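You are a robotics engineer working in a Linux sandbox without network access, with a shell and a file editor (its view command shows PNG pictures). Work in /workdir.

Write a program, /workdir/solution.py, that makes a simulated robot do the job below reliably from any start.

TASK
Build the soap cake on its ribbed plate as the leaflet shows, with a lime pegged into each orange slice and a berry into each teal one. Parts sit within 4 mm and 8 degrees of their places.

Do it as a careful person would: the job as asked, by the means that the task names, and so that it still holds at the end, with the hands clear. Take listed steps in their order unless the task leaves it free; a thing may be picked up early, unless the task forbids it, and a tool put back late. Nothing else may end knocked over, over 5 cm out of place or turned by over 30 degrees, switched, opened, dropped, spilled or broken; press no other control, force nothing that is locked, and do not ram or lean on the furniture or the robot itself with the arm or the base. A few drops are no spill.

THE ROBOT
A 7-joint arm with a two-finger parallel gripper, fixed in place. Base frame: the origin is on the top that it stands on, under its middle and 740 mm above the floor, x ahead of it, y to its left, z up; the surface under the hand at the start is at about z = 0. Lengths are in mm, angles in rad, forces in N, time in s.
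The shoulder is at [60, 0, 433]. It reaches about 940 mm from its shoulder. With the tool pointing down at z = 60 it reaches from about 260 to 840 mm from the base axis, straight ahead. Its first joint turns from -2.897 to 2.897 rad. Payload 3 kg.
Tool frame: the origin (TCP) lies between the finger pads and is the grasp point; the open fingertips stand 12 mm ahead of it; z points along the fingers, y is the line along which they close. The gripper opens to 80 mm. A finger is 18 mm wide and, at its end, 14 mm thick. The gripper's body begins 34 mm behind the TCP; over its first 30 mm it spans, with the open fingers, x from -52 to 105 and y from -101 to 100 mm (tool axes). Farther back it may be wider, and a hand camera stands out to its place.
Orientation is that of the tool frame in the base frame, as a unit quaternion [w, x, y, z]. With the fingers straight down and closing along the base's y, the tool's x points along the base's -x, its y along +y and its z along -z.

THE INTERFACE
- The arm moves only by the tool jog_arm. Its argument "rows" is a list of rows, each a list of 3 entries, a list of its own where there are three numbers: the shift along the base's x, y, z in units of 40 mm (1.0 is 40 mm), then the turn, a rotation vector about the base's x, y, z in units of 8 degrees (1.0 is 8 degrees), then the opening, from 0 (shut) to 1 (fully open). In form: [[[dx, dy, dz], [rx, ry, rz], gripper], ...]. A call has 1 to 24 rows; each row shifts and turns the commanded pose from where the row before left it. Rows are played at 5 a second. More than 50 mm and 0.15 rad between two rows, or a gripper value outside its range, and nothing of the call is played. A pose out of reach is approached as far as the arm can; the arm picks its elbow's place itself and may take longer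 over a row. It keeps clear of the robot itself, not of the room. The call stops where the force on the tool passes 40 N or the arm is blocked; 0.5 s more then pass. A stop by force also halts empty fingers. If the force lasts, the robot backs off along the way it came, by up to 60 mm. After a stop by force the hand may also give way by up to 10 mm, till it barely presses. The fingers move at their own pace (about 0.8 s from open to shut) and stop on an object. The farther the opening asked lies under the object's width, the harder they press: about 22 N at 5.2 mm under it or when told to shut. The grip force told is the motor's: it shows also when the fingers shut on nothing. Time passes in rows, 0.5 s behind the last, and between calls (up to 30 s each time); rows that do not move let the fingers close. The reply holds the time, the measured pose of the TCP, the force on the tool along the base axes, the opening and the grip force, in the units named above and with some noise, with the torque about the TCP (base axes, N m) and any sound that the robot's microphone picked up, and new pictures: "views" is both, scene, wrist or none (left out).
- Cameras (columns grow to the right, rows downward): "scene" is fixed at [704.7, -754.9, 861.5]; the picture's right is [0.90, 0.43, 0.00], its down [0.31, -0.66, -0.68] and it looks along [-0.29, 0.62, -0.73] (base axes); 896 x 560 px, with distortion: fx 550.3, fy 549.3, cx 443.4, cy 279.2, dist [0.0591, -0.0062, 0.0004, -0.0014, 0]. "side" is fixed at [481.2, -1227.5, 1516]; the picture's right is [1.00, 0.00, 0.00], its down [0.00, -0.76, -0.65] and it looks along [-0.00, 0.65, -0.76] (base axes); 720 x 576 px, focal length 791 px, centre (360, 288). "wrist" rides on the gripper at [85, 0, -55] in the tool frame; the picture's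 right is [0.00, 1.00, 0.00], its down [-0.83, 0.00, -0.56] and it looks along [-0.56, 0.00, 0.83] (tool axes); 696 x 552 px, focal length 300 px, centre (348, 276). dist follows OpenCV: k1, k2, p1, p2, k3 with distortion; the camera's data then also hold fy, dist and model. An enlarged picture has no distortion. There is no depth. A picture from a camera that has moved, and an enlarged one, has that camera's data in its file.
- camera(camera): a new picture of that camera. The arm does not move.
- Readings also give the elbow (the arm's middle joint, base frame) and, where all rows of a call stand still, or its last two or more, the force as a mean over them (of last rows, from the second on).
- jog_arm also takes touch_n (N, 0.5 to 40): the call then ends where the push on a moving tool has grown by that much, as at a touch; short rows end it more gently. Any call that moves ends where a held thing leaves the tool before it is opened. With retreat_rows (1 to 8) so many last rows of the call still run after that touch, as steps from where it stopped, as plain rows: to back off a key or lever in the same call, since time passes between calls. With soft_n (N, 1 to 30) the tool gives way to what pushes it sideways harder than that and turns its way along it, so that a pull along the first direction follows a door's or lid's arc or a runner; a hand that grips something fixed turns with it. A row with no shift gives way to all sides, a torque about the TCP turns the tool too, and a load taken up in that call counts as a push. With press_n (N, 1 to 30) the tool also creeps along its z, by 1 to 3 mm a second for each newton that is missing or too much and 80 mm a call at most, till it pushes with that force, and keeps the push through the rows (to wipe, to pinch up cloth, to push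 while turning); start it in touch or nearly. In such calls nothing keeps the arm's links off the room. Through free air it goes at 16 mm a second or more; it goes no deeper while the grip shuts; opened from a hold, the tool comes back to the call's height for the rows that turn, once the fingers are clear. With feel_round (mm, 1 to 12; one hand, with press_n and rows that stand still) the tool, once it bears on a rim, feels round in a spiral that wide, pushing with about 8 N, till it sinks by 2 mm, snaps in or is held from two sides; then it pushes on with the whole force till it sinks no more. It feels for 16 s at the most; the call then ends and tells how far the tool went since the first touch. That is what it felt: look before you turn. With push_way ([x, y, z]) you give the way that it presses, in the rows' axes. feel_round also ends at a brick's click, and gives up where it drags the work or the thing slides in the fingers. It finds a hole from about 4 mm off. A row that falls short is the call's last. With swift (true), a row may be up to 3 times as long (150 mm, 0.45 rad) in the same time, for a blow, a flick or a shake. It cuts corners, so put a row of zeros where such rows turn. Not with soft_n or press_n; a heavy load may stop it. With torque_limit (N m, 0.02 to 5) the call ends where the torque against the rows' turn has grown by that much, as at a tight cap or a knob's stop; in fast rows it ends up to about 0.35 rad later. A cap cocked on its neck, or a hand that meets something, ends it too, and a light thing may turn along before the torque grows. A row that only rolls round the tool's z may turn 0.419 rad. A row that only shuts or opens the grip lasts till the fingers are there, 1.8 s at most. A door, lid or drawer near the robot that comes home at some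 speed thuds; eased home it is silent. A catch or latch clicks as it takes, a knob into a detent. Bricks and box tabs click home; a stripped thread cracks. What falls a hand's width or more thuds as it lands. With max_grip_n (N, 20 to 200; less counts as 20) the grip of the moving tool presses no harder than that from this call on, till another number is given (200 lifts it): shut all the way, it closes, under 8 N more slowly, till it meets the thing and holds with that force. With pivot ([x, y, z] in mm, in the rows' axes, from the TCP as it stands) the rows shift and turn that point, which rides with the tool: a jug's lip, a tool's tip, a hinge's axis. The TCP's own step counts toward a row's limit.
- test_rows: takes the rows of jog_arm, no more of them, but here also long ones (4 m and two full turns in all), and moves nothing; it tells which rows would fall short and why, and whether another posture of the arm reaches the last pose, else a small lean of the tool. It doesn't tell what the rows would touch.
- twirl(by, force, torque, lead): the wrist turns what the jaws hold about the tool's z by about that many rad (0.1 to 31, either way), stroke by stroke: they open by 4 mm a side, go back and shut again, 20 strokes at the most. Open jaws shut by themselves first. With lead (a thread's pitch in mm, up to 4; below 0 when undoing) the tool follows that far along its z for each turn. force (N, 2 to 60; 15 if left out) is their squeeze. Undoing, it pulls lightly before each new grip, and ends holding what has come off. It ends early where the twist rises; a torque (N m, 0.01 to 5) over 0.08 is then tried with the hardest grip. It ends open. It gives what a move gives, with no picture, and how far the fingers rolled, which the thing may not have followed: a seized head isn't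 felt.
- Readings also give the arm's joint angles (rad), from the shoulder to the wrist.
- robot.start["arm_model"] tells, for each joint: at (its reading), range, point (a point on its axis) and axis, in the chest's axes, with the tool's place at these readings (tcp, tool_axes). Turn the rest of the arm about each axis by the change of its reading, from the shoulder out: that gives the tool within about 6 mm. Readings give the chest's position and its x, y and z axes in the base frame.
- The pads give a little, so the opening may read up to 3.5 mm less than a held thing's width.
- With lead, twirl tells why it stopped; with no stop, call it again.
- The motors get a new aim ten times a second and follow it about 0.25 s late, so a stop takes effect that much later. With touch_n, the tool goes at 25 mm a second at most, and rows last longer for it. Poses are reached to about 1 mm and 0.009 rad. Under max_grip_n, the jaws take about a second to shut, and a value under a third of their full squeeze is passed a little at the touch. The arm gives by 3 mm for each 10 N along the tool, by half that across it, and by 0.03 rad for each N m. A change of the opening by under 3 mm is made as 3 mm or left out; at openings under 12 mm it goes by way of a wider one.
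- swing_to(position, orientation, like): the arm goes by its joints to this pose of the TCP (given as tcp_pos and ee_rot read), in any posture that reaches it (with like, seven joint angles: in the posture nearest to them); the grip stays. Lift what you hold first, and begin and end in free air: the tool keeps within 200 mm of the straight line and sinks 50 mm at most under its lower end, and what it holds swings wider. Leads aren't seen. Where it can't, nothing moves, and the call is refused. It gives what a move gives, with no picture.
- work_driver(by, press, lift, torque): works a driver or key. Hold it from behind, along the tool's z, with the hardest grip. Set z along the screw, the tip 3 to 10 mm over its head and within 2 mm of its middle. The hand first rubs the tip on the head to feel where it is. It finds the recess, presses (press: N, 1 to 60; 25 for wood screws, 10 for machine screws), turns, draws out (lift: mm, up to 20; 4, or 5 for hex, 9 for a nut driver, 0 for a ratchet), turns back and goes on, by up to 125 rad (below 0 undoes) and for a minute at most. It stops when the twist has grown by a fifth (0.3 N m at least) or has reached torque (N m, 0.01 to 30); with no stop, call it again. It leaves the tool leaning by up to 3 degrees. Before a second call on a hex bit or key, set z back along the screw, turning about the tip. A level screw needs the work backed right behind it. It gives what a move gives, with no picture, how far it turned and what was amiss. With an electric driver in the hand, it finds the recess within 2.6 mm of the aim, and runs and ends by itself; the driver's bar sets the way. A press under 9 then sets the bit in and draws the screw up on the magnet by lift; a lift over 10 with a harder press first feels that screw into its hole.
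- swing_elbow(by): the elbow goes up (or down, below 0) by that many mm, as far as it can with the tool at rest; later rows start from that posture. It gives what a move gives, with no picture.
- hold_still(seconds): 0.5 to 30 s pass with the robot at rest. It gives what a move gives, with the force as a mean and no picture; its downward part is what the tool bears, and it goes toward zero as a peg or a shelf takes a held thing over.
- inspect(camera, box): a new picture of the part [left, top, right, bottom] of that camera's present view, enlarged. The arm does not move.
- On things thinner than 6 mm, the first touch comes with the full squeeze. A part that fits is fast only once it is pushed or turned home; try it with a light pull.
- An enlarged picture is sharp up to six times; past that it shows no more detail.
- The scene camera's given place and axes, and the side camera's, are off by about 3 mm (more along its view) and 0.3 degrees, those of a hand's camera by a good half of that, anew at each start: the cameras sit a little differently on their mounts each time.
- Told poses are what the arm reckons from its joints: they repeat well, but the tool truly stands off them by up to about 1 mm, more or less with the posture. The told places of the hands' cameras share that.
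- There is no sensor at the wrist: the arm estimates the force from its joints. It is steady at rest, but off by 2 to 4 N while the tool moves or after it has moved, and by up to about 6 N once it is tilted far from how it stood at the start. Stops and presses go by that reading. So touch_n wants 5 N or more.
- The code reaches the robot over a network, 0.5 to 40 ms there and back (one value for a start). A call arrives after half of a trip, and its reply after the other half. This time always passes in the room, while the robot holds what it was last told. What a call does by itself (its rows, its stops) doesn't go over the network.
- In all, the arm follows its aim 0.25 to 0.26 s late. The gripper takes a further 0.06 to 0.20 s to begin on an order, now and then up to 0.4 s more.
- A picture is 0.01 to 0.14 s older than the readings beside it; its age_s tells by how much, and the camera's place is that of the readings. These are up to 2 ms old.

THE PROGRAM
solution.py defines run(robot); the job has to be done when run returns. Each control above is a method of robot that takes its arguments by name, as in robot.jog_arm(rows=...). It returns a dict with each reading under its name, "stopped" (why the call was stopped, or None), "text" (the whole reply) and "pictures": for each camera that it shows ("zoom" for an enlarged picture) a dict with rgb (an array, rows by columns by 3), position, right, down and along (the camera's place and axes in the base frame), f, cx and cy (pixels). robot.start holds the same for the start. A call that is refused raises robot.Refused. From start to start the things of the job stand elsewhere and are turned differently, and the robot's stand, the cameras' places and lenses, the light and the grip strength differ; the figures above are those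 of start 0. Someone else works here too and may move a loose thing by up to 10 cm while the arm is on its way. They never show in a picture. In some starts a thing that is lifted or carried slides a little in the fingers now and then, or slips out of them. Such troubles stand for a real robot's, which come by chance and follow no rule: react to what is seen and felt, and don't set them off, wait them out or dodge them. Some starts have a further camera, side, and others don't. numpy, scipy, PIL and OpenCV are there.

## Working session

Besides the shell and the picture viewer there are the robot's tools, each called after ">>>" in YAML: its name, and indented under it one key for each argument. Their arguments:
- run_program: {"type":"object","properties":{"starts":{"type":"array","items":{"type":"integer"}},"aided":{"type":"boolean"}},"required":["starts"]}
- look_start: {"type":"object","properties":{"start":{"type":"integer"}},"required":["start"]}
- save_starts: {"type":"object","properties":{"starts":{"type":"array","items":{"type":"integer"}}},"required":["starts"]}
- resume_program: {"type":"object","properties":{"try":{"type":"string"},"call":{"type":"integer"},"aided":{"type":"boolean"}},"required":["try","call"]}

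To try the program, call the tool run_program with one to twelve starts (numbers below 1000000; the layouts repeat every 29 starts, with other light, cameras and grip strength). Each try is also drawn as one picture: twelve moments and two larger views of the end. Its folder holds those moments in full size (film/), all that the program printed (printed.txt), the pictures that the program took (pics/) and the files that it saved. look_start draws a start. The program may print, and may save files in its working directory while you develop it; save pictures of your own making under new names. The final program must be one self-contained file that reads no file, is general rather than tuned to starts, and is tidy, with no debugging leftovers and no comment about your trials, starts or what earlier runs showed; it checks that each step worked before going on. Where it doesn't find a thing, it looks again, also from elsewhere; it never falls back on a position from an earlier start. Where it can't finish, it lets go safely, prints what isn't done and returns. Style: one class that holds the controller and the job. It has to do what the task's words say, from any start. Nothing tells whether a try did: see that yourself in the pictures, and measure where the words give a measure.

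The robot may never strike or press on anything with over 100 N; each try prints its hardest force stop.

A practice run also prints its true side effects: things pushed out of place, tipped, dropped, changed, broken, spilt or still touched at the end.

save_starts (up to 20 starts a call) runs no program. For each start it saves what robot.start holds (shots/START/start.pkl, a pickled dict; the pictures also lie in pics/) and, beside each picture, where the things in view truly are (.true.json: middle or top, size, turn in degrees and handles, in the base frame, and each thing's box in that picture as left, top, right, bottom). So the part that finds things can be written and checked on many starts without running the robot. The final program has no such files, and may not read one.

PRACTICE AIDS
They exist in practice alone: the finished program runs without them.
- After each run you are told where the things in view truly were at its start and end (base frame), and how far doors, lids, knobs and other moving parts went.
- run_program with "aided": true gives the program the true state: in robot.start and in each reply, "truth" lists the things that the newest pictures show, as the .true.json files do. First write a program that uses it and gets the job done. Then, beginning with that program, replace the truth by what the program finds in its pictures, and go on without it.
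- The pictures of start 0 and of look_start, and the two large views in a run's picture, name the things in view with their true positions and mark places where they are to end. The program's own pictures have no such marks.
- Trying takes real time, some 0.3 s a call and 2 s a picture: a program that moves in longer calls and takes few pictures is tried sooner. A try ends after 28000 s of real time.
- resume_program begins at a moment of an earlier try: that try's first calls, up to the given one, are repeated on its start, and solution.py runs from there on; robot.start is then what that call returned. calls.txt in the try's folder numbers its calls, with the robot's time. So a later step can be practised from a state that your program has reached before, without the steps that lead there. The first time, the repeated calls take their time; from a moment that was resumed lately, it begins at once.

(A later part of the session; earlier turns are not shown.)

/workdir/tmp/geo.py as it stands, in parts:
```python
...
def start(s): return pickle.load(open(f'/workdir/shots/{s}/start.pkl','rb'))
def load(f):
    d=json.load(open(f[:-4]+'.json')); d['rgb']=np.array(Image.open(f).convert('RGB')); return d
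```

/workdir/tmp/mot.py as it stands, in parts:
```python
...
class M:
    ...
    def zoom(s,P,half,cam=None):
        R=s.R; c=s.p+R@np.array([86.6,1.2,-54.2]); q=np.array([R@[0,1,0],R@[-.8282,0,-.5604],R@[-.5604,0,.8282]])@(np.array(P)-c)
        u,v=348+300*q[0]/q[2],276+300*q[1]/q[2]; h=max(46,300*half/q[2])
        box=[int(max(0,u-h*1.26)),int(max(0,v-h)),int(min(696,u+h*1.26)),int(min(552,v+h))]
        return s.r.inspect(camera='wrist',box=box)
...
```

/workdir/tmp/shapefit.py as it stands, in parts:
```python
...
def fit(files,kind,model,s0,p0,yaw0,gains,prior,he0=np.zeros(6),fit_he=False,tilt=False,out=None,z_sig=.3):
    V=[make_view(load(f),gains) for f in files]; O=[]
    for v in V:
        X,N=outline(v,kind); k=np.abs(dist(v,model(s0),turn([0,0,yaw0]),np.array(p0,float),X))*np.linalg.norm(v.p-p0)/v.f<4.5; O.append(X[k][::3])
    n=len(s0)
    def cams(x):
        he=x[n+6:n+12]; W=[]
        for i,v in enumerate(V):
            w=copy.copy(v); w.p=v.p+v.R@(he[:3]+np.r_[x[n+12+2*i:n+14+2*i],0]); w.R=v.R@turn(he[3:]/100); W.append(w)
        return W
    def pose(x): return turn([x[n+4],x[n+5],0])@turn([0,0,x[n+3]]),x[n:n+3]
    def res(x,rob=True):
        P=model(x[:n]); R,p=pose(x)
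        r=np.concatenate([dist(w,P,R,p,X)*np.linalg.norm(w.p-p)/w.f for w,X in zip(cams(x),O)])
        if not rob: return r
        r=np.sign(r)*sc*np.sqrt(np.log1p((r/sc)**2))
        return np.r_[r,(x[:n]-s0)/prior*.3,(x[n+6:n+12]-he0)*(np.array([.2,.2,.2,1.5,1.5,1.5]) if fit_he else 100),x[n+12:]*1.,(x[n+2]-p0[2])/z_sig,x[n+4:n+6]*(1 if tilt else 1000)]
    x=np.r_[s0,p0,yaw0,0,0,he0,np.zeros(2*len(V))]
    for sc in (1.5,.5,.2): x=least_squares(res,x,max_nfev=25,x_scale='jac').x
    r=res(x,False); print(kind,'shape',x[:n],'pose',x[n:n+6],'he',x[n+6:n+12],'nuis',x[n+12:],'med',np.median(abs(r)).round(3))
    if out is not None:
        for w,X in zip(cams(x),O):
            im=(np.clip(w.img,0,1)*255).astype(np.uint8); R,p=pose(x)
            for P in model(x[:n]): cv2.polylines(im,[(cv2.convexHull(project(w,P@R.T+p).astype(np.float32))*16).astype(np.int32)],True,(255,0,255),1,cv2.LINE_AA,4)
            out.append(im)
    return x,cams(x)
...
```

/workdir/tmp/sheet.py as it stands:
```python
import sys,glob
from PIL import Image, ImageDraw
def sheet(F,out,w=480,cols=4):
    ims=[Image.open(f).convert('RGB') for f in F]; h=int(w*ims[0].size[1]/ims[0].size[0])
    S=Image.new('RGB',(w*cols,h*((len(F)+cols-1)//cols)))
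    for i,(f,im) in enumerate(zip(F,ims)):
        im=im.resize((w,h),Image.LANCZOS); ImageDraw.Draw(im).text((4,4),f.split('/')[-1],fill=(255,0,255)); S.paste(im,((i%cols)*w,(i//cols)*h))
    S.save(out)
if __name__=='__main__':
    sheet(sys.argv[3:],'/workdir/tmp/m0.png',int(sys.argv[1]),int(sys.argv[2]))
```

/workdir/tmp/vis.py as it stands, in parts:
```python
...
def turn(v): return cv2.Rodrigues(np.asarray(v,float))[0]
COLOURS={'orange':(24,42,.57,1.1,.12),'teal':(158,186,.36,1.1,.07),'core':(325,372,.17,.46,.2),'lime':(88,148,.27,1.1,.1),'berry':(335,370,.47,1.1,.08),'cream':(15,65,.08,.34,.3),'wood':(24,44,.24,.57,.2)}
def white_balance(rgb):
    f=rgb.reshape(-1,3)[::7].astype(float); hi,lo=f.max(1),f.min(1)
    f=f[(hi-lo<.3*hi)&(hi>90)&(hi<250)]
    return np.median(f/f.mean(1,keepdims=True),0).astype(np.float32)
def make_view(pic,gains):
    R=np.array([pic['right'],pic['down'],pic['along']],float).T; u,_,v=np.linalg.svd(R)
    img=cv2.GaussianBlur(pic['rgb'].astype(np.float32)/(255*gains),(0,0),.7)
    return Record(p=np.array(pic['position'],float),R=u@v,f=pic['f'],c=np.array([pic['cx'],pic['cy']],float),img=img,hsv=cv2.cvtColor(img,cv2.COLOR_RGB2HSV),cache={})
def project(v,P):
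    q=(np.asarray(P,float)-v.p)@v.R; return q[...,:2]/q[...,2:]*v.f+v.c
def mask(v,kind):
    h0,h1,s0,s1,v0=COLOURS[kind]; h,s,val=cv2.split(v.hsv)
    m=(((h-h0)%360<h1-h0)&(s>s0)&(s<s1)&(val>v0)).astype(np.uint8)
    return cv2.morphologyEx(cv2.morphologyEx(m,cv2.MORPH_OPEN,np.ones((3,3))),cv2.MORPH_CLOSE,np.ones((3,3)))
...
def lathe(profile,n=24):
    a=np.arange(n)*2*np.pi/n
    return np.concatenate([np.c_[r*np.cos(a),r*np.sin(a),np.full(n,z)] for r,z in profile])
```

>>> run_program:
  starts: [3]

```text
start 3: the program ran to its end; ended at 194 s after 131 calls; force stops 0; side effects: none; picture: runs/007_start3/film.png
truly, at the start (base frame, mm): lemongrass soap slice middle [464.0, 287.0, 24.0], turned 52.0 degrees; pegged soap lime middle [531.0, 220.0, 25.0], turned 87.0 degrees; mint soap slice middle [594.0, 410.0, 25.0], turned -39.0 degrees; soap berry middle [237.0, 117.0, 9.0], turned -137.0 degrees; lemongrass soap slice middle [877.0, 203.0, 29.0], turned 20.0 degrees; pegged soap lime middle [318.0, 139.0, 16.0], turned 81.0 degrees; mint soap slice middle [695.0, 433.0, 29.0], turned 164.0 degrees; soap berry middle [366.0, -48.0, 30.0], turned -135.0 degrees; lemongrass soap slice middle [789.0, 369.0, 27.0], turned 13.0 degrees; pegged soap lime middle [474.0, -168.0, 25.0], turned 173.0 degrees; mint soap slice middle [710.0, 85.0, 29.0], turned 133.0 degrees; soap berry middle [346.0, -267.0, 26.0], turned -51.0 degrees; lemongrass soap slice middle [603.0, 182.0, 29.0], turned 135.0 degrees; pegged soap lime middle [509.0, -98.0, 25.0], turned -7.0 degrees; mint soap slice middle [667.0, 246.0, 29.0], turned 135.0 degrees; soap berry middle [587.0, -7.0, 26.0], turned 108.0 degrees
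truly, at the end (base frame, mm): lemongrass soap slice middle [464.0, 287.0, 24.0], turned 52.0 degrees; pegged soap lime middle [531.0, 220.0, 25.0], turned 87.0 degrees; mint soap slice middle [594.0, 410.0, 25.0], turned -39.0 degrees; soap berry middle [237.0, 117.0, 9.0], turned -137.0 degrees; lemongrass soap slice middle [877.0, 203.0, 29.0], turned 20.0 degrees; pegged soap lime middle [318.0, 139.0, 16.0], turned 81.0 degrees; mint soap slice middle [695.0, 433.0, 29.0], turned 164.0 degrees; soap berry middle [366.0, -48.0, 30.0], turned -135.0 degrees; lemongrass soap slice middle [789.0, 369.0, 27.0], turned 13.0 degrees; pegged soap lime middle [474.0, -168.0, 25.0], turned 173.0 degrees; mint soap slice middle [710.0, 85.0, 29.0], turned 133.0 degrees; soap berry middle [346.0, -267.0, 26.0], turned -51.0 degrees; lemongrass soap slice middle [603.0, 182.0, 29.0], turned 135.0 degrees; pegged soap lime middle [509.0, -98.0, 25.0], turned -7.0 degrees; mint soap slice middle [667.0, 246.0, 29.0], turned 135.0 degrees; soap berry middle [587.0, -7.0, 26.0], turned 108.0 degrees
  -0.    0.   -0.02 -0.    0.02] 94.0
creep [-0.1 -0.1  0.2]
swing [322. 173. 200.] [ 0.2  0.2 -0.4] [-0.1   0.    0.09 -0.   -0.01  0.    0.01] 101.5
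swing [322. 173.  89.] [-0.5  0.  -0.4] [-0.05 -0.    0.04 -0.   -0.03  0.01  0.03] 102.9
creep [ 0.1 -0.2  0.3]
swing [297. 166. 200.] [ 0.4 -0.1 -0.2] [-0.07  0.    0.07 -0.    0.   -0.01 -0.01] 106.8
swing [297. 166.  89.] [ 0.  -0.4  0.1] [-0.02 -0.    0.02  0.   -0.01  0.01  0.  ] 108.3
creep [ 0.   0.1 -0.2]
swing [335. 135. 200.] [-0.2 -0.2  0. ] [-0.04 -0.    0.05  0.    0.01  0.   -0.  ] 116.9
swing [335. 135.  69.] [0.2 0.3 0.1] [-0.   -0.    0.05  0.    0.17  0.01 -0.13] 118.6
creep [-0.2 -0.1  0.1]
swing [315. 138. 200.] [-0.5  0.1  0.2] [-0.08 -0.    0.09  0.    0.02 -0.   -0.01] 126.7
swing [315. 138.  72.] [-0.3 -0.2  0.1] [-0.01  0.    0.   -0.   -0.02  0.    0.01] 128.4
creep [0.  0.  0.1]
swing [291. 145. 200.] [-0.2 -0.1 -0.3] [ 0.06  0.03 -0.08  0.01 -0.04 -0.03  0.03] 133.0
swing [291. 145.  87.] [-0.3 -0.1 -0. ] [-0.06 -0.    0.04  0.02 -0.1  -0.02  0.08] 134.8
creep [0.1 0.3 0.3]
swing [564.  -8. 200.] [ 0.2 -0.2 -0.3] [-0.01  0.    0.01  0.    0.03 -0.01 -0.02] 142.7
swing [564.  -8.  92.] [-0.1  0.  -0.5] [-0.01  0.    0.02 -0.    0.03 -0.   -0.03] 144.0
creep [0.  0.1 0.3]
swing [560.  18. 200.] [ 0.  -0.1  0.2] [ 0.02  0.   -0.03  0.    0.01 -0.   -0.  ] 149.6
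swing [560.  18.  95.] [0.6 0.1 0.3] [ 0.   -0.   -0.01 -0.   -0.05  0.    0.04] 151.9
creep [-0.2  0.  -0.1]
swing [580. -13. 200.] [ 0.4  0.1 -0.1] [-0.03  0.    0.03  0.   -0.03 -0.01  0.02] 157.7
swing [580. -13.  88.] [ 0.1 -0.   0.1] [ 0.01 -0.   -0.   -0.    0.01  0.   -0.01] 159.0
creep [ 0.   0.1 -0.1]
swing [ 246. -222.  200.] [-0.3 -0.5 -0.2] [ 0.19  0.   -0.19 -0.   -0.    0.    0.  ] 165.4
swing [ 246. -222.  100.] [-0.5  0.  -0.6] [-0.03  0.    0.02  0.   -0.01 -0.01  0.  ] 166.7
creep [0.  0.1 0.2]
swing [ 223. -211.  200.] [-0.4  0.4 -0.3] [ 0.09 -0.   -0.09  0.   -0.   -0.01  0.  ] 170.1
swing [ 223. -211.   90.] [ 0.3 -0.3  0.1] [-0.   -0.    0.    0.    0.01  0.   -0.01] 171.6
creep [0.1 0.1 0.3]
swing [ 223. -181.  200.] [-0.3  0.2  0. ] [ 0.02  0.01 -0.03  0.    0.03 -0.01 -0.03] 178.7
swing [ 223. -181.   88.] [-0.1 -0.1 -0.2] [-0.02  0.    0.02 -0.   -0.01  0.01  0.01] 181.3
creep [ 0.  -0.2  0. ]
swing [ 247. -203.  200.] [ 0.3 -0.2 -0.2] [ 0.07  0.   -0.08 -0.   -0.02  0.    0.01] 189.7
swing [ 247. -203.  107.] [ 0.1  0.  -0.2] [-0.01  0.    0.01 -0.   -0.02  0.01  0.02] 191.1
creep [ 0.   0.1 -0.3]
```

```bash
cd /workdir; grep -v swing runs/007_start3/printed.txt | tr '\n' ';'; cat runs/007_start3/log.json; python3 tmp/sheet.py 280 7 runs/007_start3/pics/*zoom.png
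```

```text
creep [0.4 0.2 0.1];creep [0.1 0.  0. ];refused [328. -89. 284.] it found no way there; nothing moved;creep [0.  0.  0.1];refused [241.  -1. 232.] it found no way there; nothing moved;no ik -2.356194490192345 1.0471975511965976;creep [0.  0.  0.1];creep [-0.1 -0.1  0. ];creep [-0.1  0.   0. ];creep [0.  0.1 0.2];creep [-0.2  0.   0.1];creep [0.  0.1 0.2];creep [0.  0.2 0.3];creep [ 0.  -0.1  0.1];creep [-0.3  0.4  0. ];creep [-0.1 -0.2 -0.1];creep [-0.3 -0.2 -0.2];creep [-0.1 -0.1  0.2];creep [ 0.1 -0.2  0.3];creep [ 0.   0.1 -0.2];creep [-0.2 -0.1  0.1];creep [0.  0.  0.1];creep [0.1 0.3 0.3];creep [0.  0.1 0.3];creep [-0.2  0.  -0.1];creep [ 0.   0.1 -0.1];creep [0.  0.1 0.2];creep [0.1 0.1 0.3];creep [ 0.  -0.2  0. ];creep [ 0.   0.1 -0.3];["board", "board", "board", "board", "board", "plate", "plate", "plate", "plate", "plate", "slice", "slice", "slice", "slice", "slice", "lime", "lime", "lime", "lime", "lime", "berry", "berry", "berry", "cream", "cream", "cream", "cream"]
```

View /workdir/tmp/m0.png

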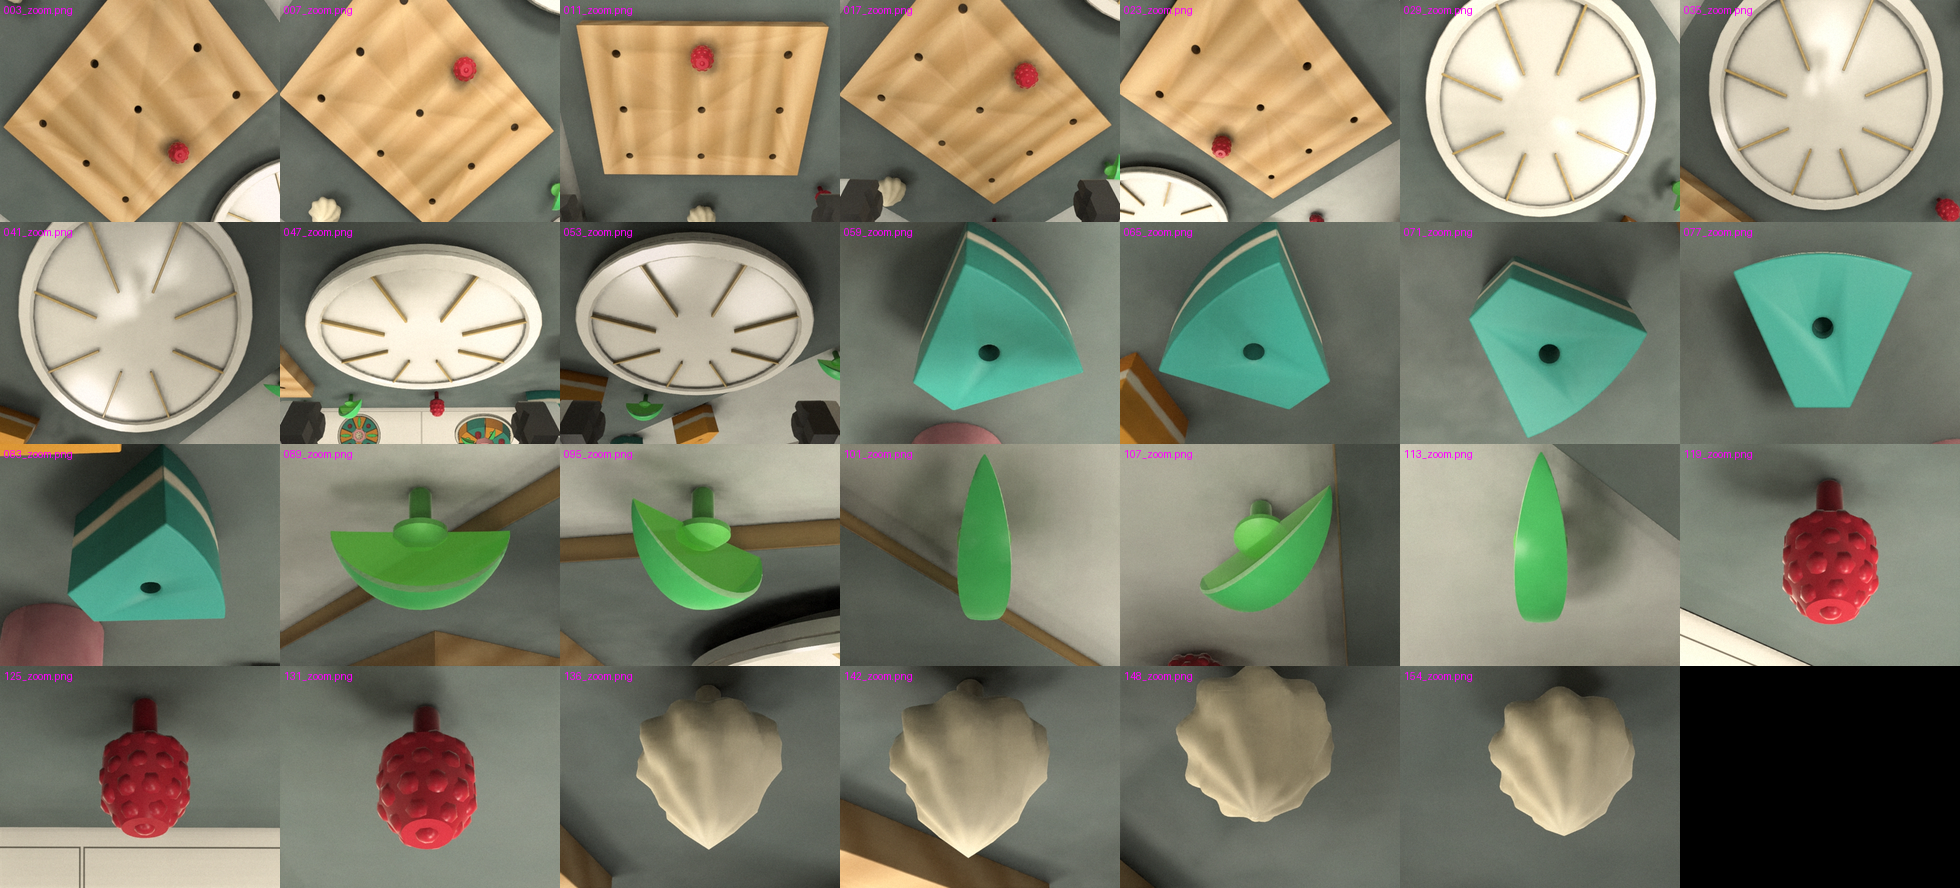

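```bash
cd /workdir; cat > tmp/cal.py <<'E'
import sys,glob; sys.path.insert(0,'/workdir/tmp')
from shapefit import *
g=white_balance(start(3)['pictures']['wrist']['rgb']); F=sorted(glob.glob('/workdir/runs/007_start3/pics/*zoom.png'))
def hit(w,uv,z):
    r=np.c_[(uv-w.c)/w.f,np.ones(len(uv))]@w.R.T; return w.p+r*((z-w.p[2])/r[:,2:])
def holes(v,kind,z):
    val=v.hsv[...,2]; bg=cv2.morphologyEx(val,cv2.MORPH_CLOSE,cv2.getStructuringElement(cv2.MORPH_ELLIPSE,(91,91)) if kind!='wood' else np.ones((41,41)))
    d=(val<.62*bg).astype(np.uint8); n,l,st,ce=cv2.connectedComponentsWithStats(d); out=[]
    for i in range(1,n):
        if st[i,4]<40: continue
        ys,xs=np.nonzero(l==i); P=hit(v,np.c_[xs,ys],z); ev=4*np.sqrt(np.linalg.eigvalsh(np.cov(P[:,:2].T)))
        if 5.5<ev[0] and ev[1]<8.5: out.append((ce[i],P.mean(0),ev))
    return out
V=[make_view(load(f),g) for f in F[:5]]; obs=[]; pts=[]
for i,v in enumerate(V):
    for uv,P,ev in holes(v,'wood',24):
        j=next((j for j,Q in enumerate(pts) if np.linalg.norm(P-Q)<15),None)
        if j is None: pts.append(P); j=len(pts)-1
        obs.append((i,j,uv,ev))
print(len(obs),len(pts),np.mean([o[3] for o in obs],0))
def corr(v,he): w=copy.copy(v); w.p=v.p+v.R@he[:3]; w.R=v.R@turn(he[3:6]/100); w.f=v.f*(1+he[6]/100); w.c=v.c; return w
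for zfree in (0,1):
    def res(x):
        P=np.c_[x[8:].reshape(-1,2),np.full(len(pts),24+x[7])]; W=[corr(v,x[:7]) for v in V]
        return np.r_[np.concatenate([(project(W[i],P[j])-uv)*np.linalg.norm(P[j]-W[i].p)/W[i].f for i,j,uv,_ in obs]),x[6]*100,x[7]*(0 if zfree else 100)]
    x=least_squares(res,np.r_[np.zeros(8),np.array(pts)[:,:2].ravel()]).x; r=res(x)[:-2].reshape(-1,2)
    print('he',x[:8],'tool frame',np.array([[0,1,0],[-.8282,0,-.5604],[-.5604,0,.8282]]).T@x[:3],'rms',r.std(),[r[[o[0]==i for o in obs]].mean(0) for i in range(5)])
    if not zfree: he=x[:6].copy(); print(x[8:].reshape(-1,2).T)
np.save('/workdir/tmp/he3.npy',he)
out=[]
def gate_hull(): pass
x,W=fit(F[10:15],'teal',slice_m,np.array([-26.5,9.8,20.3,30,26.5]),[667,246,9],np.radians(135),g,np.array([.01,3,3,3,3]),he,out=out)
for w in W:
    for uv,P,ev in holes(w,'teal',x[7]+40): print('hole',(P-x[5:8])@turn([0,0,x[8]]),ev)
fit(F[15:20],'lime',lime_m,np.array([23.5,14,19,6.5,.4,7,11,12.5,2.6,1]),[318,139,0],np.radians(81),g,2,he,out=out)
Z=[11.2,13,15.5,19.5,24,28,30.5,32.5]
fit(F[20:23],'berry',lambda s:[lathe(list(zip(s[:8],Z[:7]+[s[9]]))),lathe([(s[8]-.7,0),(s[8],1),(s[8],13)])],np.array([5,7.5,9,9.5,9.5,8.5,7,5,2.6,32.3]),[587,-7,9],0,g,1,he,out=out)
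Z=[11.2,14,18,22,26,30,34]
fit(F[23:27],'cream',lambda s:[lathe(list(zip(s[:7],Z))+[(.3,s[7])]),lathe([(s[8]-.7,0),(s[8],1),(s[8],13)])],np.array([11,14,15,14,12,9,5,40,2.6]),[222,-183,9],0,g,np.r_[np.full(8,4),.2],he,out=out)
Image.fromarray(np.vstack([np.hstack([cv2.resize(o,(440,349),interpolation=cv2.INTER_AREA) for o in [out[i] for i in I]]) for I in ([0,4,5,6],[10,11,13,14])])).save('/workdir/tmp/m0.png')
E
sed -i 's|\*np.linalg.norm(v.p-p0)/v.f<4.5; O.append(X\[k\]\[::3\])|*np.linalg.norm(v.p-p0)/v.f<5.5; X=X[k]\n        if kind=="teal": H=cv2.convexHull(X.astype(np.float32)); X=X[[cv2.pointPolygonTest(H,tuple(map(float,a)),True)<3 for a in X]]\n        O.append(X[::3])|' tmp/shapefit.py; python3 tmp/cal.py
```

```text
37 8 [7.05 7.22]
he [ 0.72  3.41 -4.88  0.37 -0.18  0.36 -0.   -0.  ] tool frame [-0.09  0.72 -5.96] rms 0.15391676677520746 [array([-0.13, -0.18]), array([0.07, 0.07]), array([-0.09, -0.14]), array([0.11, 0.13]), array([0.04, 0.12])]
[[ 273.96  286.89  313.93  326.86  339.74  379.74  419.77  233.93]
 [ -33.34 -126.27    6.14  -86.81 -179.57 -140.26 -100.88  -72.83]]
he [ 1.68  1.77 -2.9   0.23 -0.59  0.72 -0.   -2.26] tool frame [ 0.16  1.68 -3.39] rms 0.11137282707834062 [array([-0.03,  0.01]), array([-0.04, -0.03]), array([-0.02, -0.09]), array([0.03, 0.12]), array([ 0.06, -0.02])]
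teal shape [-26.5   10.09  20.73  29.7   26.3 ] pose [666.41 247.63   9.14   2.35   0.    -0.  ] he [ 0.72  3.41 -4.88  0.37 -0.18  0.36] nuis [-0.51 -0.75 -0.21 -1.15 -0.79 -0.39 -0.32 -0.73 -0.16 -0.76] med 0.074
hole [ 2.78  0.42 40.  ] [7.3 7.4]
hole [ 2.7  -0.34 40.  ] [7.26 7.39]
hole [ 2.23  0.2  40.  ] [7.48 7.51]
hole [ 2.61 -0.07 40.  ] [7.46 7.51]
hole [ 2.73  0.87 40.  ] [7.16 7.52]
lime shape [23.18 12.73 19.53  6.29  0.08  7.16 12.4  14.37  2.76  1.14] pose [318.19 139.1    0.09   1.41  -0.    -0.  ] he [ 0.72  3.41 -4.88  0.37 -0.18  0.36] nuis [-0.27 -0.21 -0.55 -0.21 -1.18 -0.35 -0.29 -0.36 -0.63 -0.22] med 0.099
berry shape [ 4.69  7.1   9.65  9.94  9.69  8.97  7.    5.44  2.47 33.44] pose [587.83  -5.08   9.07  -0.31  -0.    -0.  ] he [ 0.72  3.41 -4.88  0.37 -0.18  0.36] nuis [-0.12 -0.55  0.56  0.2  -0.33 -0.58] med 0.205
cream shape [14.68 14.   16.98 14.   12.   10.77  7.35 38.88  2.43] pose [ 222.78 -187.93    9.22    0.32    0.      0.  ] he [ 0.72  3.41 -4.88  0.37 -0.18  0.36] nuis [-0.46 -1.13  1.17 -1.24  0.67  0.08 -1.36 -0.62] med 0.351
```

View /workdir/tmp/m0.png

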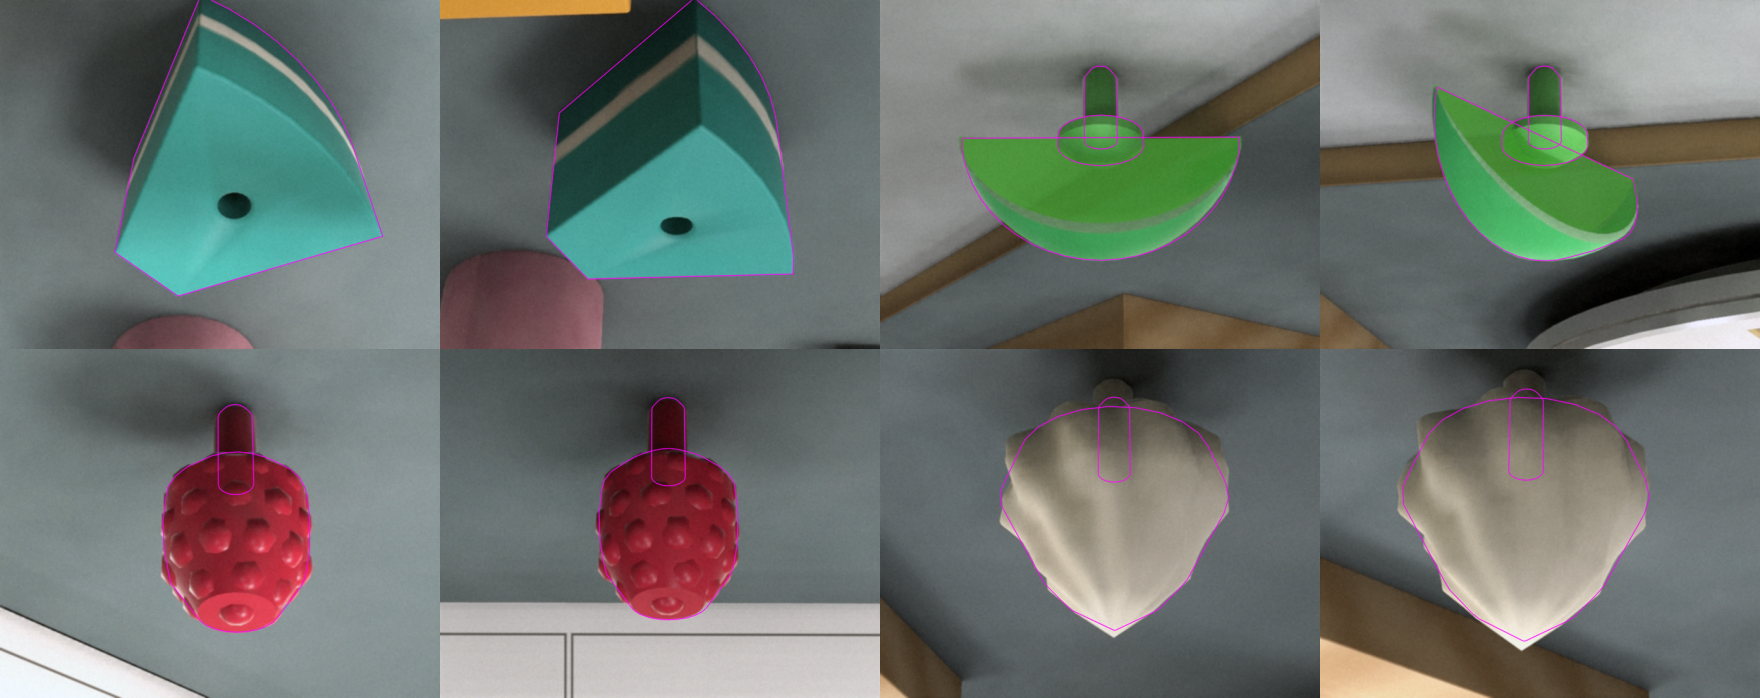

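```bash
cd /workdir; cat > tmp/cal2.py <<'E'
import sys,glob; sys.path.insert(0,'/workdir/tmp')
from shapefit import *
import vis
vis.COLOURS['cream']=(15,75,.07,.34,.13); vis.COLOURS['plate']=(0,360,-1,.12,.5); vis.COLOURS['rib']=(20,55,.25,1,.1)
g=white_balance(start(3)['pictures']['wrist']['rgb']); F=sorted(glob.glob('/workdir/runs/007_start3/pics/*zoom.png'))
def hit(w,uv,z):
    r=np.c_[(uv-w.c)/w.f,np.ones(len(uv))]@w.R.T; return w.p+r*((z-w.p[2])/r[:,2:])
out=[]; he=np.array([1.2,2.6,-3.9,.3,-.38,.54])
Z=[12,14,17,21,25,29,33]
F4=sorted(glob.glob('/workdir/runs/004_start3/pics/*zoom.png'))
fit(F[23:27]+F4[19:21],'cream',lambda s:[lathe(list(zip(s[:7],Z))+[(.3,s[7])]),lathe([(s[8]-.7,0),(s[8],1),(s[8],13)])],np.array([14,15,15.5,14.5,12.5,9.5,6,41,2.6]),[222,-186,9],0,g,np.r_[np.full(8,4),.2],he,out=out)
x,W=fit(F[5:10],'plate',lambda s:[lathe([(s[0],s[1]),(s[0],s[2])],48)],np.array([92,2,12.]),[461,87,9],0,g,4,he,out=out)
top=[]
for z in (15,17,19):
  A=[]
  for w in W:
    ys,xs=np.nonzero(mask(w,'rib')); P=hit(w,np.c_[xs,ys],z)[:,:2]-x[3:5]; r=np.hypot(*P.T); P=P[r<86]; r=r[r<86]; a=np.arctan2(P[:,1],P[:,0]); a0=np.angle(np.exp(8j*a).sum())/8
    k=np.round((a-a0)/(np.pi/4)); n=np.c_[-np.sin(a0+k*np.pi/4),np.cos(a0+k*np.pi/4)]
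    s=np.linalg.lstsq(np.c_[n,r],(P*n).sum(1),rcond=None)[0]; A.append([s[0],s[1],np.degrees(a0+s[2]),np.percentile(r,.3),np.percentile(r,99.7),((P*n).sum(1)-np.c_[n,r]@s).std()])
  print(z,np.array(A).T)
w=W[3]; a=np.arange(-100,100,.4); X,Y=np.meshgrid(a,a)
im=(np.clip(w.img,0,1)*255).astype(np.uint8)
out.append(im[40:330,150:520].copy())
Image.fromarray(np.vstack([np.hstack([cv2.resize(o,(440,349),interpolation=cv2.INTER_AREA) for o in [out[i] for i in I]]) for I in ([0,1,2,4],[7,9,10,11])])).save('/workdir/tmp/m0.png')
E
python3 tmp/cal2.py
```

```text
cream shape [13.75 15.44 16.65 16.47 12.5  12.04  6.   42.64  3.01] pose [ 224.07 -190.6     9.01   -0.09    0.     -0.  ] he [ 1.2   2.6  -3.9   0.3  -0.38  0.54] nuis [-0.39 -0.01 -0.31 -0.32 -0.11 -0.37 -0.53 -0.43 -0.09  0.74 -0.1   0.78] med 0.375
plate shape [93.7  20.55 11.52] pose [465.1   87.56   9.01  -0.01   0.    -0.  ] he [ 1.2   2.6  -3.9   0.3  -0.38  0.54] nuis [-0.61 -0.03 -1.13  0.25 -0.2   0.28  0.19  0.88  0.53 -0.07] med 0.093
15 [[  1.55   0.22   0.03  -6.17 -10.06]
 [ -0.02  -2.73   2.4    6.83  -0.1 ]
 [ 22.02  22.05  22.04  -0.8  -11.98]
 [ 35.53  34.72  35.01  20.89  23.99]
 [ 85.87  85.79  85.8   85.75  85.73]
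 [  0.61   0.64   0.6    8.09  13.14]]
17 [[  1.34   0.18  -0.02  -7.97   0.12]
 [ -0.03  -2.38   2.04   8.99  12.57]
 [ 22.02  22.05  22.04  -0.8  -22.9 ]
 [ 35.39  34.72  35.02  22.67  25.57]
 [ 85.85  85.81  85.8   85.7   85.64]
 [  0.6    0.63   0.59   8.18   1.85]]
19 [[ 1.13  0.15 -0.06  9.14  0.16]
 [-0.03 -2.02  1.68 -8.98 10.13]
 [22.02 22.05 22.04 21.87 22.07]
 [35.24 34.7  35.03 24.54 27.24]
 [85.86 85.8  85.77 85.51 85.6 ]
 [ 0.6   0.63  0.59  2.7   1.33]]
```

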